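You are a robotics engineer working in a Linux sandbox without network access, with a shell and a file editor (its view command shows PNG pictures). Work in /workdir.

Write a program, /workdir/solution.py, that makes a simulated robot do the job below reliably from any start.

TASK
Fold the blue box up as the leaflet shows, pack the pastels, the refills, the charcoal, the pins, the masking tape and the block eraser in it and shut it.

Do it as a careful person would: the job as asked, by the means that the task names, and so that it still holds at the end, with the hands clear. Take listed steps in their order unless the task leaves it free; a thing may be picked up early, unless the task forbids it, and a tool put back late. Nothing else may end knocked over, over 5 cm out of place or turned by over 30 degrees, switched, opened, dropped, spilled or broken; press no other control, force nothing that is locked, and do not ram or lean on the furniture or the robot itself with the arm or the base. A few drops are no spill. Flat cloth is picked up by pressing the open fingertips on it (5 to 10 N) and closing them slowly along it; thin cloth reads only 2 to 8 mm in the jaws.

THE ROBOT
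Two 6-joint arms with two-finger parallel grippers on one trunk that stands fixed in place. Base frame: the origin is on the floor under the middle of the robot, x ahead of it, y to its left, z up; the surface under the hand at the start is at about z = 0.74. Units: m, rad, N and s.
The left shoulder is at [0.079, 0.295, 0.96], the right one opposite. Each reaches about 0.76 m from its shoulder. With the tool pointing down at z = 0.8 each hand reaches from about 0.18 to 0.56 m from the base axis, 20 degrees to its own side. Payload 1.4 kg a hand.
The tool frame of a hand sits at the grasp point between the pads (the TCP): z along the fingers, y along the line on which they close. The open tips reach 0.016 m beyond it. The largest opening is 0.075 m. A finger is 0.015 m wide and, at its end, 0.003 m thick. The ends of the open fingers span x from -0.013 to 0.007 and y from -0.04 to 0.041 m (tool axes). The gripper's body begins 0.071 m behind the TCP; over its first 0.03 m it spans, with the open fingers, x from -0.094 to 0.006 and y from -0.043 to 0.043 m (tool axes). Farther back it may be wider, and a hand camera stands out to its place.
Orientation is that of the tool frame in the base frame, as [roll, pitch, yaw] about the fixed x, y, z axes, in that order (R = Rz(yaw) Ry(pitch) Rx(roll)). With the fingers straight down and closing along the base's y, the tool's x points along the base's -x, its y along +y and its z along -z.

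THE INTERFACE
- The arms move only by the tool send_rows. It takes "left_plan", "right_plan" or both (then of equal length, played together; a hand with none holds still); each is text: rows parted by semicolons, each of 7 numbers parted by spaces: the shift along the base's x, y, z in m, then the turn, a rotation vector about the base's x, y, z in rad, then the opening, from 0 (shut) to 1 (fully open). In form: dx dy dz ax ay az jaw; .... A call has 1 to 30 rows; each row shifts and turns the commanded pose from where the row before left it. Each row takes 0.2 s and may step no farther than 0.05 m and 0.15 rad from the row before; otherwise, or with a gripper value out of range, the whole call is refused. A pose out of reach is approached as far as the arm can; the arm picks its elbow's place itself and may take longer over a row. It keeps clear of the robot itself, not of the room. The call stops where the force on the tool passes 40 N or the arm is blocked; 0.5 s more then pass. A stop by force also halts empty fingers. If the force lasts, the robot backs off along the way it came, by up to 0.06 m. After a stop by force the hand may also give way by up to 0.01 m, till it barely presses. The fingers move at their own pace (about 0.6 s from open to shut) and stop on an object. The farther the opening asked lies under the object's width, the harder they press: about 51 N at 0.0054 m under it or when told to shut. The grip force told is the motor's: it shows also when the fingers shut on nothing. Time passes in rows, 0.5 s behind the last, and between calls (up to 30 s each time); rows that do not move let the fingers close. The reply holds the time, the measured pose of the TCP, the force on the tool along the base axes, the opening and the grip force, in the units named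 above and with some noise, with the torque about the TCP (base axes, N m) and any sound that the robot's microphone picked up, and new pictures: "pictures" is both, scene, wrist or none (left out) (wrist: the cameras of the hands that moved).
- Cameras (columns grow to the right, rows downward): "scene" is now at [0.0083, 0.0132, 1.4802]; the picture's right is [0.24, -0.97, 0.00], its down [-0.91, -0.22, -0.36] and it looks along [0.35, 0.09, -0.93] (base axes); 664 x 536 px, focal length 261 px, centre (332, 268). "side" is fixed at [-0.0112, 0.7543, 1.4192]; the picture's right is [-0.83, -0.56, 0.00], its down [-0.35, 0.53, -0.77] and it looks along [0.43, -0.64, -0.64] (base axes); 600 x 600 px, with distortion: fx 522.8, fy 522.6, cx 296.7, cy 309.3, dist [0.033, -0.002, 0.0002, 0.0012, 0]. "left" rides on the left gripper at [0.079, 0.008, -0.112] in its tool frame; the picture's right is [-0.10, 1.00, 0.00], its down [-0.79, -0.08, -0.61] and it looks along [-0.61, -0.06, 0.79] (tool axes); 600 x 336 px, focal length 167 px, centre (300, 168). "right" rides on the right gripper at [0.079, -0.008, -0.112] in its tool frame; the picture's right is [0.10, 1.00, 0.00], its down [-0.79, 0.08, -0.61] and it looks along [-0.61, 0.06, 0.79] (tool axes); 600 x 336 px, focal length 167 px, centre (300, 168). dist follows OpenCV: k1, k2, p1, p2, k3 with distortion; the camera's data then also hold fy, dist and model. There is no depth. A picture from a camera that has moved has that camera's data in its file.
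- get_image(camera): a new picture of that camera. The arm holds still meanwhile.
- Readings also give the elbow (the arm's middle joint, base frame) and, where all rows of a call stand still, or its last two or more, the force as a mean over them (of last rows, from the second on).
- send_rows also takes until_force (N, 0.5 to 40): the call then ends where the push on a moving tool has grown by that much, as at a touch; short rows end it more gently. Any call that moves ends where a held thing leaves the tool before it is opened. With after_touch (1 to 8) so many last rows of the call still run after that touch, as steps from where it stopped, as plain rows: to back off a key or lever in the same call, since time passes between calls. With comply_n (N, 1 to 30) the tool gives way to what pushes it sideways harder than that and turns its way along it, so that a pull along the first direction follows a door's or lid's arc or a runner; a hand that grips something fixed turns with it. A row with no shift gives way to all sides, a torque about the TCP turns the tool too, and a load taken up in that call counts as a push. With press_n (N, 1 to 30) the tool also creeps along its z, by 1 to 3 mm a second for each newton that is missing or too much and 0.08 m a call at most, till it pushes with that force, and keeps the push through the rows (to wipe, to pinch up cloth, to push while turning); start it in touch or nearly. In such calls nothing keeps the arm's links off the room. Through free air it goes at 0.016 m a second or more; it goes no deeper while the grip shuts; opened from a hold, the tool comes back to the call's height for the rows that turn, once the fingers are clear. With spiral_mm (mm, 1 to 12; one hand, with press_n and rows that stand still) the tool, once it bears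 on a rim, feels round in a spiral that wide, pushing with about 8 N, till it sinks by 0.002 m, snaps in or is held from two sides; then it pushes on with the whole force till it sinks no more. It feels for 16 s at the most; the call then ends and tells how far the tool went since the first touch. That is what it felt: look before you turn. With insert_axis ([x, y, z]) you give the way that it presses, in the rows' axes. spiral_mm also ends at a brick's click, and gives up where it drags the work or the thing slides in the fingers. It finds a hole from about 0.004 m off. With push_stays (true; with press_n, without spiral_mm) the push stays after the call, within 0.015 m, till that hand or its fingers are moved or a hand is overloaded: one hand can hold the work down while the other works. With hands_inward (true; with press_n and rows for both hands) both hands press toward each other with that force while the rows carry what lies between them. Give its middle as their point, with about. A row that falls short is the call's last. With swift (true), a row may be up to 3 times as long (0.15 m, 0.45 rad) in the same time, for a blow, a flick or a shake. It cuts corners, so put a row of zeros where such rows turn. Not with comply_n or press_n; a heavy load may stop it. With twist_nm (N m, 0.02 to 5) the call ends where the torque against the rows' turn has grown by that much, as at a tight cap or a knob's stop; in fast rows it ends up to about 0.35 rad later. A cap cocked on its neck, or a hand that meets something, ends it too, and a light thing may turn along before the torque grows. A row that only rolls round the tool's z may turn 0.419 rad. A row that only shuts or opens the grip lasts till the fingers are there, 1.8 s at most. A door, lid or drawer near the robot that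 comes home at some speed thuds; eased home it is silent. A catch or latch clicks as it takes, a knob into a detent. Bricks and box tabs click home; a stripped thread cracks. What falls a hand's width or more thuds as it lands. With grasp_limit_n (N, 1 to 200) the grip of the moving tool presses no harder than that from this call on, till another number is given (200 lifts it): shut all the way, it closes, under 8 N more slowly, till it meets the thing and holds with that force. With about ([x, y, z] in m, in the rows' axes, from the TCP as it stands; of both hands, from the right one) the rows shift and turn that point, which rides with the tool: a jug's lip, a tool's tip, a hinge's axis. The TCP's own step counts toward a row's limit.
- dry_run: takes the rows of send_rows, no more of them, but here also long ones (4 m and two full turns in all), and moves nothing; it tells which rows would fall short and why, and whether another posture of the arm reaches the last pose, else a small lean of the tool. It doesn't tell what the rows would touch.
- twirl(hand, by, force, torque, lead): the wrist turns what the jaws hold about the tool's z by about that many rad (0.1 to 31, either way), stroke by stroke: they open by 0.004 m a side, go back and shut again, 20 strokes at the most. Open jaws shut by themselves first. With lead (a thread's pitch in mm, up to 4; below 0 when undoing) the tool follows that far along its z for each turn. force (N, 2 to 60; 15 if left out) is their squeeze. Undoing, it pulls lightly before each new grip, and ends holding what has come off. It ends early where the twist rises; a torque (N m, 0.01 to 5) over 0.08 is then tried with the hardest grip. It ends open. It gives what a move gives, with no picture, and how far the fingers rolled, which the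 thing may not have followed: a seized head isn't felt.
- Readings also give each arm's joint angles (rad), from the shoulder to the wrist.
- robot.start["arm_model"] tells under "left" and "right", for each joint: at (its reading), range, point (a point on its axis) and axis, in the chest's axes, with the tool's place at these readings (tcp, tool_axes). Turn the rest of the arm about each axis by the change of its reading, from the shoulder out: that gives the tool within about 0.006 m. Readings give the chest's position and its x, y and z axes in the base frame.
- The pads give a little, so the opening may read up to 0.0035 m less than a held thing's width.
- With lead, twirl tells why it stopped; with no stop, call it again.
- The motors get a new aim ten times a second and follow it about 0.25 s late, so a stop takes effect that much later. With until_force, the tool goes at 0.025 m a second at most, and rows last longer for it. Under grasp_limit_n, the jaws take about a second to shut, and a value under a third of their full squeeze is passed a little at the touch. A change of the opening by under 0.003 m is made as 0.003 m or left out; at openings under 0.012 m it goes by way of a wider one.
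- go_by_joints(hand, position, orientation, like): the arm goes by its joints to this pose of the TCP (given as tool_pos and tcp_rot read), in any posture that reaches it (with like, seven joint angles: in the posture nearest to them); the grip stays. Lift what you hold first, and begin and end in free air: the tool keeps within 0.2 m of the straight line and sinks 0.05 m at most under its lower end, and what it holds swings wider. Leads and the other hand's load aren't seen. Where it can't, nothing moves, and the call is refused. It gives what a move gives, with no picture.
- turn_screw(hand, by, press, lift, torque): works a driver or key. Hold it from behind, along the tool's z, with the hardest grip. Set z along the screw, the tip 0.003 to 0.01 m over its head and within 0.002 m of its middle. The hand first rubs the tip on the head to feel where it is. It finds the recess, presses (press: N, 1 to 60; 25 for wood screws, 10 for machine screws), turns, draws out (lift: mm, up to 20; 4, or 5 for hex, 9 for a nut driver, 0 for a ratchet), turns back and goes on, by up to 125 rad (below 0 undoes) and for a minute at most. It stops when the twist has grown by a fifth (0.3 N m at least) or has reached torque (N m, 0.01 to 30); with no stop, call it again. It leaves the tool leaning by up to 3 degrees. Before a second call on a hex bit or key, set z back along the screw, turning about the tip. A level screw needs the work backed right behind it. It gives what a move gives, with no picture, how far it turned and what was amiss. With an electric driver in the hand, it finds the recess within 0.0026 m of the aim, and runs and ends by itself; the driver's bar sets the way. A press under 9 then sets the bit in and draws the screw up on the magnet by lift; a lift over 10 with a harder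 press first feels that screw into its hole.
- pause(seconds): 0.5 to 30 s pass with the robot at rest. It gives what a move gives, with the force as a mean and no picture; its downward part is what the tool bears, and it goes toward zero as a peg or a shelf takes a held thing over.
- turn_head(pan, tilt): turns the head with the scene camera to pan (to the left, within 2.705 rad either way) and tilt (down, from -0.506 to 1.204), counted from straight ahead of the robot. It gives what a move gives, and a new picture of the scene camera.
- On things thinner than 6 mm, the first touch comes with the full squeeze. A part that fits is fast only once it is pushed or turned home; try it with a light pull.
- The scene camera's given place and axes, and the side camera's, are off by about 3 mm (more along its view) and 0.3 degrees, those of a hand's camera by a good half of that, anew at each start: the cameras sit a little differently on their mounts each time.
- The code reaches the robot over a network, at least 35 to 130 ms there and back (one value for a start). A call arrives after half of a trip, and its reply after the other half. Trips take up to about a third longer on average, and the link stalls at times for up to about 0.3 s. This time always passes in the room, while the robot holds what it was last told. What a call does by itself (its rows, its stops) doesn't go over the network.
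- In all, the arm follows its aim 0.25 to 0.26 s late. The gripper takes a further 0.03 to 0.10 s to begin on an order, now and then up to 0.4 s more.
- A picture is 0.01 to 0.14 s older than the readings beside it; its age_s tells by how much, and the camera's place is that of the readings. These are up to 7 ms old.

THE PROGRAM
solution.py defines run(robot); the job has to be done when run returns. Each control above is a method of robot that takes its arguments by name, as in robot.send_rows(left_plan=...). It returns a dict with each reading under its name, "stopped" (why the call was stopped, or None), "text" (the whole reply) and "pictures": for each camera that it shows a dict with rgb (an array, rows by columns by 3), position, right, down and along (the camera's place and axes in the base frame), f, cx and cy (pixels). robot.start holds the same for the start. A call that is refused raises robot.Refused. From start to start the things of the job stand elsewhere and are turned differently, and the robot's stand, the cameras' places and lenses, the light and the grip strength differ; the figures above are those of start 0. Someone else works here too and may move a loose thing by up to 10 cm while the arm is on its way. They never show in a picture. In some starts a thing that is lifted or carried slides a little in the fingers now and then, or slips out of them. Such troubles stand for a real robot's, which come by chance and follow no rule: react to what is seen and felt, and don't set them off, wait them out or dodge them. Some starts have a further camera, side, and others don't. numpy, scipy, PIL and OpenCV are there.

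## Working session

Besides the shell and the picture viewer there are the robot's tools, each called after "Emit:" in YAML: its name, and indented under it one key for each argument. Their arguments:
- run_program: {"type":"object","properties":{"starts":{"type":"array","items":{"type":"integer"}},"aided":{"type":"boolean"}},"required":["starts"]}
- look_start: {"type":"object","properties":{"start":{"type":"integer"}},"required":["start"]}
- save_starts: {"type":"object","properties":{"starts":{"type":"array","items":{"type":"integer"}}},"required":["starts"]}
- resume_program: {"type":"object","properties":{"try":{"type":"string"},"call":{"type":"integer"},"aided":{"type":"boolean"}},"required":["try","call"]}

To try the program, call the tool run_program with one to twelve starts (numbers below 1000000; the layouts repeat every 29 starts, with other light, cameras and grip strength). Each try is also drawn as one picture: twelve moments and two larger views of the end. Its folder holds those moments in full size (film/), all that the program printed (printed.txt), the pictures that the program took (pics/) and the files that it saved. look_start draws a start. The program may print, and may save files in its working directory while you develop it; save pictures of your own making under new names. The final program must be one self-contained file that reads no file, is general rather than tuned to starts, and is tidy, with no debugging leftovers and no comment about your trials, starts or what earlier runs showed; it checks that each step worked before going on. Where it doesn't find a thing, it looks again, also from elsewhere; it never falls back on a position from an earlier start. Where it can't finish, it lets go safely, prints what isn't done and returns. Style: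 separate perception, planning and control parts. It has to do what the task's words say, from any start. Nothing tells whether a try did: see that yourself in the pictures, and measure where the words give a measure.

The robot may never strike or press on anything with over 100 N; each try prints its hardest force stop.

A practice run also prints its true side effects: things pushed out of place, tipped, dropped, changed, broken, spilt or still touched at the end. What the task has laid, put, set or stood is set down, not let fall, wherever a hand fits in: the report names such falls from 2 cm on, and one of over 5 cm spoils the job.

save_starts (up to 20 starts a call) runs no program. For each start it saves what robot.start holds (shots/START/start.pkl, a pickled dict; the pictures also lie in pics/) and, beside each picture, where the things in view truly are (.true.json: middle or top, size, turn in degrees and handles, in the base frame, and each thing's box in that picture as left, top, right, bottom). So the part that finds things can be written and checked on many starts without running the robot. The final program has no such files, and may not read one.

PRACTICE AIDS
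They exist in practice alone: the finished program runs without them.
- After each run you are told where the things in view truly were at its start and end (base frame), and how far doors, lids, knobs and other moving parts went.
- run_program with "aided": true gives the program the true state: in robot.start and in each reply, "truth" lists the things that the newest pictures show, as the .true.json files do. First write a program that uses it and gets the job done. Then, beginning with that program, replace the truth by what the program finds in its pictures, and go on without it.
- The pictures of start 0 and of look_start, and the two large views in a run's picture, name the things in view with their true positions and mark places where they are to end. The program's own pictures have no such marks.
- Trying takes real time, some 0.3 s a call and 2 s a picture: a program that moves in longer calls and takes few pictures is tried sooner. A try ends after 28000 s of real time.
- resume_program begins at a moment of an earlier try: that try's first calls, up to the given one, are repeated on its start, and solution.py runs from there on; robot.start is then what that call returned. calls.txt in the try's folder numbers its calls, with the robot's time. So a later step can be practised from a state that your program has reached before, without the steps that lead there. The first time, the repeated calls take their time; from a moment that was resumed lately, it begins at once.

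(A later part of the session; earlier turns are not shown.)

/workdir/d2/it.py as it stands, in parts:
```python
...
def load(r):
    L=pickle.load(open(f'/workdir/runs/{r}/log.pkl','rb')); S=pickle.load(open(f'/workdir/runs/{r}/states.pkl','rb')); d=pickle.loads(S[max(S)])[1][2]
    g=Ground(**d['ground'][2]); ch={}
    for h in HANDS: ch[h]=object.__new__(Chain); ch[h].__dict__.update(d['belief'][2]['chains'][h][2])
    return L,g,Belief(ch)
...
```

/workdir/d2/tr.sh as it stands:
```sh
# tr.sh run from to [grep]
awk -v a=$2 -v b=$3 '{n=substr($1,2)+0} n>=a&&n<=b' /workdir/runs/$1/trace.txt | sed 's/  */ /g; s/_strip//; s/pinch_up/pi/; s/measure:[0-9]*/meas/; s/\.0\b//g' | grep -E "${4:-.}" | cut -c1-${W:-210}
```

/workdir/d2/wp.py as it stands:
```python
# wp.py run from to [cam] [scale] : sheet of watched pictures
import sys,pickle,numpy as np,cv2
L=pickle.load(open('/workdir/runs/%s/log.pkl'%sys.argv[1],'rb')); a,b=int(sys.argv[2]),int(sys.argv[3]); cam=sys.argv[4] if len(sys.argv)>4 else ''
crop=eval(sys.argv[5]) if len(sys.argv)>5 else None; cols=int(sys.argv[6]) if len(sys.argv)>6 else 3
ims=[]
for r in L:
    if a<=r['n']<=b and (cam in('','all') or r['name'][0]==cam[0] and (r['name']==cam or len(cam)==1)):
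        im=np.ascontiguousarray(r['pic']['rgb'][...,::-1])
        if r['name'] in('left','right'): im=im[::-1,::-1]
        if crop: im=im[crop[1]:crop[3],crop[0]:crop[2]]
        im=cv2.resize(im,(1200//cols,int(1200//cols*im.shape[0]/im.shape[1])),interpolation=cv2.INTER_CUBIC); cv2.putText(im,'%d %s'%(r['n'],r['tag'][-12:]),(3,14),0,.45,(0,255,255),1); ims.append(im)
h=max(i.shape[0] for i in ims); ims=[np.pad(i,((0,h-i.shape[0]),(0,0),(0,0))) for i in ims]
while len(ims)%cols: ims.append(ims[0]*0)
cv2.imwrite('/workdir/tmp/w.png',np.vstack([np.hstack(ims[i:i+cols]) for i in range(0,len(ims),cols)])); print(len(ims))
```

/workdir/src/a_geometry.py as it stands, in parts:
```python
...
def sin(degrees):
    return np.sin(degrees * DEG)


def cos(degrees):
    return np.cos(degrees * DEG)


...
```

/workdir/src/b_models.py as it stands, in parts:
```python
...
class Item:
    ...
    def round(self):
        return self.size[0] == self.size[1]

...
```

View /workdir/tmp/a.png

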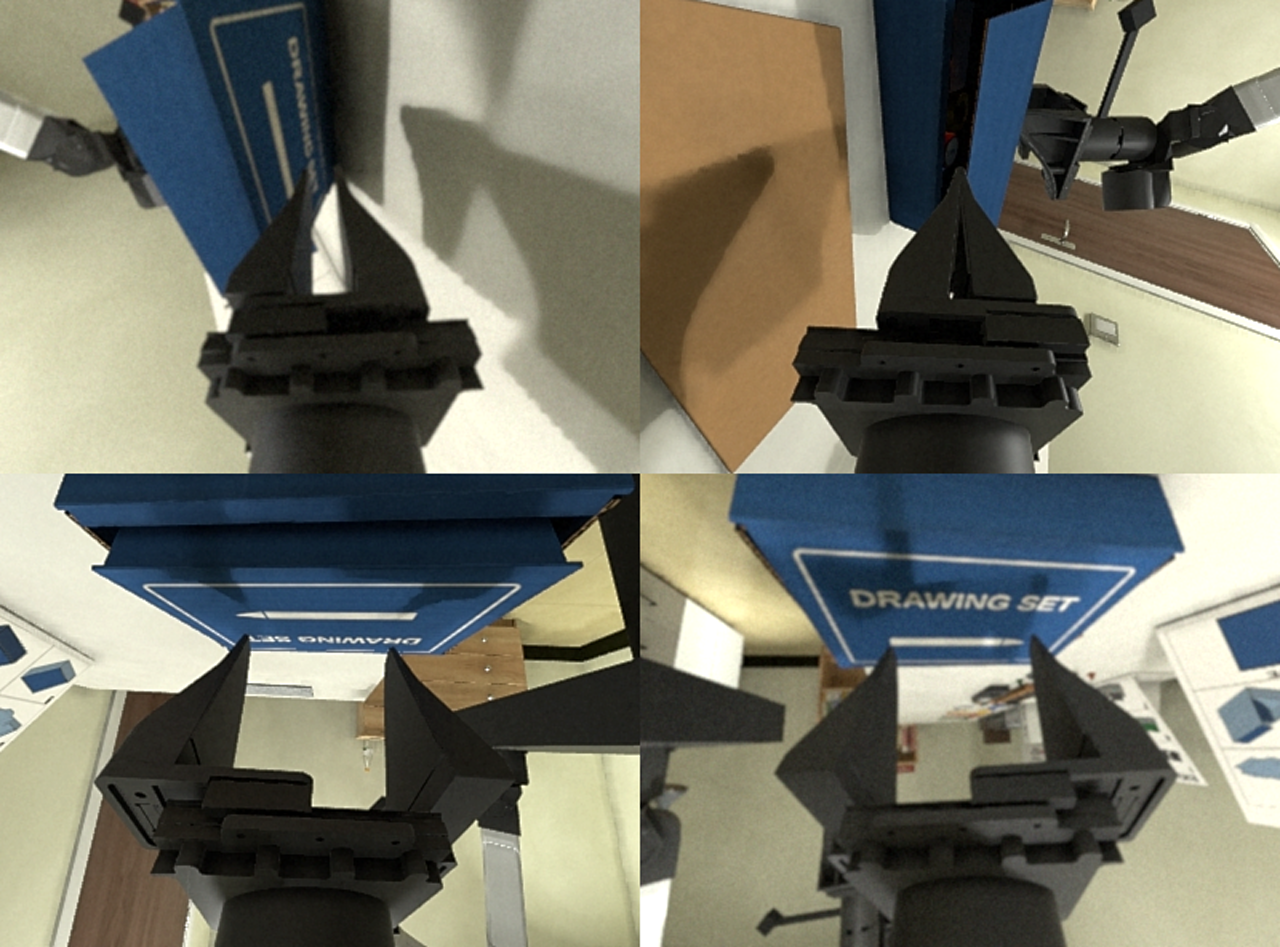

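```bash
cd /workdir; W=200 bash d2/tr.sh 093_start101 560 725 'refills|STEP|TROUBLE|wing'; python3 - <<'E'
import pickle,numpy as np,glob
sl={'pastels':(-46,26),'refills':(42,-16),'charcoal':(-42,-27),'pins':(62,25),'masking tape':(16,35),'block eraser':(42,-43)}
def rel(t):
    b=t['blue box']; a=np.radians(b['yaw']); R=np.array([[np.cos(a),np.sin(a)],[-np.sin(a),np.cos(a)]])
    return ' '.join('%s %+.0f%+.0f y%.0f'%(k[:3],*(R@(np.array(t[k]['centre'][:2])-b['centre'][:2])*1e3-sl[k]),(t[k]['yaw']-b['yaw']+90)%180-90 if k not in('pins','masking tape') else 0) for k in sl if k in t)
for r in sorted(glob.glob('runs/093_*')+glob.glob('runs/089_*')):
    L=pickle.load(open(r+'/log.pkl','rb'))
    X=[x for x in L if x['tag'].startswith('hold_front') and 'blue box' in x['truth']]
    if X: print(r[5:],'before lid:',rel(X[0]['truth']))
    X=[x for x in L if x['tag'].startswith('close_lid') and 'blue box' in x['truth']]
    if X: print('      closing:',rel(X[-1]['truth']))
E
```

```text
#568 lag far wing 97: 4.4
#571 lag far wing 154: 1.6
#578 => @555 sweep_over ('far wing', 154, 5) box 398,-59,-2 (err -2.3,-1.8,0.1) fw=95/94
#578 STEP 11 pack the pastels
#581 item s refills 378,-253,745 y-92 true 379,-250,745 y-91 t0
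#598 STEP 12 pack the refills
#603 item r refills 377,-253,745 y-92 true 379,-250,745 y-91 t0
#607 item r refills 377,-253,745 y-94 true 379,-250,745 y-91 t0
#620 item r refills 441,-78,742 y-2 in 46,-17 y-1 true 443,-77,743 y-2 t0
#620 => @601 stow refills +4-1 y1
#620 STEP 13 pack the charcoal
#640 STEP 14 pack the pins
#658 STEP 15 pack the masking tape
#677 STEP 16 pack the block eraser
#697 STEP 17 check the near lid wing
#700 STEP 18 check the far lid wing
#702 STEP 19 check the contents
#704 item l refills 444,-80,742 y-4 in 45,-18 y-3 true 443,-77,743 y-2 t0
#722 STEP 20 raise the back wall
089_start70 before lid: pas -1-1 y1 ref +1-0 y0 cha -1+0 y0 pin -4+1 y0 mas -3+1 y0 blo -1+0 y1
      closing: pas -1-1 y0 ref -0-1 y1 cha -2-1 y0 pin -4+2 y0 mas -3+1 y0 blo -2-1 y0
089_start74 before lid: pas -1-3 y0 ref -2-1 y1 cha -5+0 y0 pin -2+0 y0 mas -3-2 y0 blo +2-1 y0
      closing: pas +0-4 y1 ref -2-1 y1 cha -4+0 y0 pin -1+0 y0 mas -2-1 y0 blo +3-0 y0
089_start75 before lid: pas +1-1 y0 ref -1-2 y0 cha -2+2 y0 pin -2-0 y0 mas +4-1 y0 blo +2+1 y1
      closing: pas +1-1 y0 ref -1-3 y0 cha -2+2 y0 pin -2-0 y0 mas +4-1 y0 blo +1+0 y0
089_start76 before lid: pas +1-1 y1 ref +4-2 y1 cha -1-2 y1 pin -1-1 y0 mas +2-3 y0 blo +2+0 y4
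      closing: pas -0-1 y-1 ref +4-3 y0 cha -1-1 y0 pin -0-3 y0 mas +1-4 y0 blo +2+1 y3
089_start77 before lid: pas +0-2 y0 ref +1-2 y0 cha +1-0 y0 pin +2-2 y0 mas +4-0 y0 blo -0-4 y3
      closing: pas -1-4 y1 ref +1-2 y1 cha +0-2 y0 pin +1-2 y0 mas +3-1 y0 blo +0-4 y4
089_start78 before lid: pas -0-2 y1 ref -2-1 y0 cha +1-0 y0 pin -5+0 y0 mas +1+0 y0 blo +0+3 y0
      closing: pas -1-0 y1 ref -3+0 y-1 cha +1+2 y0 pin -5+2 y0 mas +1+2 y0 blo -0+4 y0
093_start101 before lid: pas -1-4 y0 ref +12-1 y3 cha +0-3 y0 pin -6-2 y0 mas -1+1 y0 blo -2+0 y7
      closing: pas -1-4 y-1 ref +11-2 y2 cha +0-3 y-1 pin -6-5 y0 mas -1-1 y0 blo -2-1 y6
093_start102 before lid: pas -3-1 y1 ref -7+3 y0 cha -5-2 y0 pin +0-4 y0 mas +1-0 y0 blo +2+5 y-1
      closing: pas -3-1 y0 ref -7+3 y0 cha -5-3 y0 pin -0-5 y0 mas +0+0 y0 blo +1+3 y-2
093_start103 before lid: pas -1-2 y2 ref +1+0 y-1 cha +1-2 y0 pin -4+0 y0 mas -0-0 y0 blo +2+5 y-1
      closing: pas -1-1 y2 ref -0+0 y-3 cha -0-1 y0 pin -4+0 y0 mas -0+1 y0 blo +1+4 y-2
093_start105 before lid: pas -2-1 y1 ref +1+0 y0 cha -0-1 y0 pin -4-1 y0 mas -3+0 y0 blo -1-1 y0
      closing: pas -2-1 y0 ref +1-0 y0 cha -1-2 y0 pin -4-2 y0 mas -2+0 y0 blo -1-2 y-1
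093_start106 before lid: pas -0-0 y1 ref -1-2 y0 cha +5-1 y0 pin +1-4 y0 mas +0-1 y0 blo +3+2 y1
      closing: pas -0+0 y1 ref -1-2 y0 cha +4-2 y0 pin +0-3 y0 mas -0+1 y0 blo +4+2 y0
093_start107 before lid: pas -2-1 y1 ref -0+0 y0 cha +8+1 y0 pin -4+0 y0 mas -1+1 y0 blo +1+0 y-1
      closing: pas -2-0 y0 ref -1+1 y0 cha +7+2 y-1 pin -4+1 y0 mas -1+2 y0 blo +1-1 y-2
```

```bash
cd /workdir; W=200 bash d2/tr.sh 093_start101 700 725; python3 d2/wp.py 093_start101 702 723 lr "(150,0,450,336)" 4; grep -h -c "" runs/093_start101/trace.txt; grep -h -A8 "STEP 19" runs/093_*/trace.txt runs/089_*/trace.txt | grep -E "item" | awk '{print $4,$5,$6,$7,$8,$9,$10}' | grep -E "block|refills" | sed 's/[0-9]*,-*[0-9]*,74[0-9] y-*[0-9]*//' | tr '\n' ';'
```

```text
#700 see meas l 176/187 box 398,-59,-2 (err -3.2,-1.6,0.3) nw=91/91 s1.00
#700 => @697 <lambda> () box 398,-59,-2 (err -3.2,-1.6,0.3) nw=91/91
#700 STEP 18 check the far lid wing
#702 see meas l 143/155 box 398,-58,-2 (err -2.8,-1,0.2) fw=95/94 s1.00
#702 => @700 <lambda> () box 398,-58,-2 (err -2.8,-1,0.2) fw=95/94
#702 STEP 19 check the contents
#704 see look_inside:2399 l 157/172 box 399,-61,-1 (err -1.6,-3.8,1) !nfe=85/90 
#704 item l pastels 353,-36,742 y-2 in -47,24 y-1 true 355,-33,742 y178 t0
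#704 item l refills 444,-80,742 y-4 in 45,-18 y-3 true 443,-77,743 y-2 t0
#704 item l charcoal 356,-89,742 y-2 in -43,-29 y-1 true 358,-86,743 y178 t0
#704 item l pins 456,-39,742 y0 in 56,23 y1 true 457,-36,742 y-103 t0
#704 item l masking tape 415,-25,742 y0 in 15,36 y1 true 417,-22,743 y91 t0
#704 item l block eraser 443,-110,742 y4 in 44,-48 y5 true 442,-101,743 y0 t0
#704 Stow room 20 hand=right cost=14 turn=90 tilt=10 grasp 90 t0 r-8 s22 
#707 item r block eraser 439,-100,742 y-6 in 40,-38 y-5 true 442,-101,743 y0 t0
#715 see stow:2734 r 167/176 box 397,-57,-1 (err -3.9,0.1,0.5) 
#722 see stow:2741 r 181/192 box 397,-57,-1 (err -4.4,-0.3,0.6) 
#722 item r block eraser 437,-99,742 y0 in 41,-41 y1 true 439,-101,743 y5 t0
#722 => @704 stow block eraser -1+2 y1
#722 STEP 20 raise the back wall
#722 LidLift room 20 hand=left cost=0 tilt=25 
#724 see hold_front_wall:2627 r 192/199 box 398,-60,-2 (err -3.1,-3.3,0.4) 
312
refills  in 45,-18 y-3 true;block eraser  in 44,-48 y5;refills  in 36,-14 y-4 true;block eraser  in 48,-49 y6;refills  in 44,-15 y-3 true;block eraser  in 45,-39 y-1;refills  in 44,-17 y-2 true;block eraser  in 42,-45 y0;refills  in 43,-20 y-3 true;block eraser  in 46,-52 y1;refills  in 44,-16 y-2 true;block eraser  in 45,-44 y-2;Traceback (most recent call last):
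  File "/workdir/d2/wp.py", line 12, in <module>
    h=max(i.shape[0] for i in ims); ims=[np.pad(i,((0,h-i.shape[0]),(0,0),(0,0))) for i in ims]
ValueError: max() iterable argument is empty
```

```bash
cd /workdir; grep -h -E "=> @[0-9]+ (sweep_over|<lambda>)" runs/089_*/trace.txt runs/093_*/trace.txt | python3 -c "
import sys,re,collections
D=collections.defaultdict(list)
for l in sys.stdin:
    m=re.search(r\"sweep_over \('([a-z ]+)', ([\d.]+|np.float64\([\d.]+\))\",l); a=re.search(r'\) (?:!\S+ )*(\w+)=(-?\d+)/(-?\d+)',l)
    if m and a: D[(m.group(1),round(float(re.sub('[^0-9.]','',m.group(2).replace('np.float64','')))))].append(a.group(2)+'/'+a.group(3))
    elif a: D[('check '+a.group(1),0)].append(a.group(2)+'/'+a.group(3))
for k in sorted(D): print(k,' '.join(D[k]))
"; sed -n '/^class Belief/,/^def /p' src/c_perception.py | sed -n 1,125p
```

```text
('check fw', 0) 95/94 95/94 92/91 91/89 92/90 93/91
('check nw', 0) 91/91 91/90 89/90 90/89 90/89 90/90
('far', 149) 83/83 83/83 81/81 83/81 81/79 52/52 80/78 83/83 84/81 82/82 81/82 81/81 69/70 83/78 80/81 81/82 83/81
('far', 156) 88/87 86/86 87/86 83/86 86/85 86/85 85/84 87/84 86/86 87/86 87/85
('far', 158) 85/85
('far', 159) 85/85
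('far', 161) 87/85
('far wing', 152) 91/89 54/54 56/55 71/70 90/89 84/81 90/89 71/70 87/86 88/86
('far wing', 154) 95/94 70/69 92/91 90/89 23/24 91/89 92/90 92/91
('far wing', 161) 95/94 95/94
('far wing', 166) 100/99 96/96
('flap', 136) 73/72 73/72 75/74 71/73 71/70 77/75 73/72 71/71 74/74 77/75 77/76 77/76 74/72 77/76 77/76
('near', 149) 85/83 79/81 83/82 83/83 80/81 82/83 82/83 82/83 120/70 81/82 80/81 82/82 82/83 83/84 81/82 81/81
('near', 156) 87/86 89/88 86/86 88/87 89/87 90/87 87/87 90/87
('near', 157) 88/88 87/88
('near', 158) 88/87
('near', 160) 89/88
('near', 162) 87/88
('near wing', 152) 88/88 89/89 14/16 90/90 87/88 89/89 90/90 90/89 86/85
('near wing', 154) 91/91 90/90 90/90 92/92 91/90 89/89 90/91
class Belief:
    """A Gaussian belief about how hands and cameras lie off their readings, and about the box.

    For each arm: joint offsets, their ripple, sag, backlash, the shift and turn of the whole
    arm, and those of its camera's mount.  Then the scene camera, the box's x, y and yaw, and
    the angles of the creases.
    """
    ARM_MEAN = np.r_[[0] * 18, 0, 5e-4, 2e-4, 2e-4, 1e-4, 0, 0, 8e-4, 0, 28e-4, 25e-4, 0,
                     0, 0, 0, 0, -0.015, 0, [0] * 6]
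    ARM_SPREAD = np.r_[0.007, 0.007, 0.007, 0.035, 0.025, 0.045, [12e-4] * 12, [6e-4] * 6,
                       [2e-3] * 6, 6, 6, 2.5, 0.008, 0.011, 0.008, 1.8, 1.4, 2.2, [25e-4] * 3]
    LINK_MASSES = np.array([1.47, 0.98, 0.47, 0.4, 0.7])
    PARTS = {"left": slice(0, 42), "right": slice(42, 84), "scene": slice(84, 90)}
    PLACE = slice(90, 93)
    BOX = slice(90, 93 + len(CREASES))

    def __init__(self, chains):
        self.chains = chains
        self.mean = np.r_[self.ARM_MEAN, self.ARM_MEAN, np.zeros(9 + len(CREASES))]
        self.cover = np.diag(np.r_[self.ARM_SPREAD, self.ARM_SPREAD, 3, 3, 5, [0.005] * 3,
                                   [10] * 3, [0.2] * len(CREASES)] ** 2)

    @property
    def box(self):
        return as_box(self.mean[self.BOX])

    def doubt(self, name):
        index = self.PLACE.stop + CREASES.index(name)
        return np.sqrt(self.cover[index, index])

    def _reset(self, index, value, spread):
        self.cover[index], self.cover[:, index] = 0, 0
        self.mean[index], self.cover[index, index] = value, spread ** 2

    def expect_place(self, place, spread):
        for offset, (value, scale) in enumerate(zip(place, (1, 1, 0.4))):
            self._reset(self.PLACE.start + offset, value, spread * scale)

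    def expect_angles(self, angles, spread):
        for name, value in angles.items():
            self._reset(self.PLACE.stop + CREASES.index(name), value, spread)

    def loosen(self, spread):
        """The box has been touched: it may have slid, and its bent creases have crept."""
        creep = [1.0 if abs(angle) > 3 else 0.05 for angle in self.box.angles.values()]
        self.cover[self.BOX, self.BOX] += np.diag(np.r_[spread, spread, 0.4 * spread, creep] ** 2)

    def _effects(self, hand, angles, camera=False):
        """How each parameter of an arm moves its tool, or its camera, at these joint angles."""
        pose, points, axes = self.chains[hand].forward(angles)
        place = pose[:3, 3]
        jacobian = np.vstack([np.cross(axes, place - points).T, axes.T])
        centres = np.array([points[1:3].mean(0), points[2:4].mean(0), points[3], points[5],
                            apply(pose, [-44, 0, -90])])
        weight = np.array([0] + [
            np.cross(self.LINK_MASSES[j - 1:] @ (centres[j - 1:] - points[j]), -0.00981 * Z)
            @ axes[j] for j in range(1, 6)])

        def mounted(turn, pivot):
            return np.block([[turn, np.cross(turn.T, place - pivot).T], [np.zeros((3, 3)), turn]])

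        return np.c_[jacobian, jacobian * np.sin(2 * angles), jacobian * np.cos(2 * angles),
                     jacobian * weight, jacobian * np.tanh(weight / 0.1),
                     mounted(np.eye(3), points[0]),
                     mounted(pose[:3, :3], apply(pose, [79, 0, -112])) * camera]

    def _offset(self, hand, angles):
        return self._effects(hand, angles) @ self.mean[self.PARTS[hand]]

    def tool_pose(self, hand, angles):
        """Where the tool truly is at these readings."""
        pose = self.chains[hand].forward(angles)[0]
        return twisted(self._offset(hand, angles), pose[:3, 3]) @ pose

    def true_chain(self, hand):
        """The arm's kinematics as they truly are in a working posture: near enough for planning."""
        chain = copy(self.chains[hand])
        chain.zero = chain.zero - self.mean[self.PARTS[hand]][:6]
        working = chain.solve(frame(DOWN, (450, 50 * SIDE[hand], TABLE + 50)))[0]
        chain.base = self.tool_pose(hand, working) @ invert(chain.forward(working)[0])
        return chain

    def readings_for(self, hand, goal, angles):
        """The readings, near the given ones, at which the tool truly has a pose."""
        for _ in range(3):
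            before = angles
            pose = twisted(-self._offset(hand, angles), goal[:3, 3]) @ goal
            angles, miss = self.chains[hand].solve(pose, angles)
            if abs(angles - before).max() < 0.02:
                break
        return angles, miss

    def camera_link(self, name, angles):
        """How the belief moves a camera: (matrix, noise of one picture, pivot)."""
        link = np.zeros((6, len(self.mean)))
        if name not in HANDS:
            link[:, self.PARTS[name]] = np.eye(6)
            return link, np.diag([1e-3] * 3 + [1e-6] * 3) ** 2, None
        link[:, self.PARTS[name]] = self._effects(name, angles, camera=True)
        pose, jacobian = self.chains[name].jacobian(angles)
        noise = jacobian @ jacobian.T * 0.0016 ** 2 + np.diag([0.1] * 3 + [0.0012] * 3) ** 2
        return link, noise, pose[:3, 3]

    def prior(self, views):
        """The belief about the views' cameras and the box: (matrix, mean, covariance)."""
        link = np.vstack([view.link for view in views] + [np.eye(len(self.mean))[self.BOX]])
        cover = link @ self.cover @ link.T
        for k, view in enumerate(views):
            cover[6 * k:6 * k + 6, 6 * k:6 * k + 6] += view.noise
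        return link, link @ self.mean, cover

    def absorb(self, views, fit):
        link, mean, cover = self.prior(views)
        gain = np.linalg.solve(cover, link @ self.cover).T
        self.mean = self.mean + gain @ (fit.values - mean)
        self.cover = self.cover - gain @ (cover - fit.cover) @ gain.T
        self.cover = (self.cover + self.cover.T) / 2

    def _update(self, link, values, spread):
        cover = link @ self.cover @ link.T + spread ** 2 * np.eye(len(values))
        gain = np.linalg.solve(cover, link @ self.cover).T
        self.mean = self.mean + gain @ (values - link @ self.mean)
        self.cover = self.cover - gain @ cover @ gain.T

    def absorb_mount(self, hand, slopes, errors):
```

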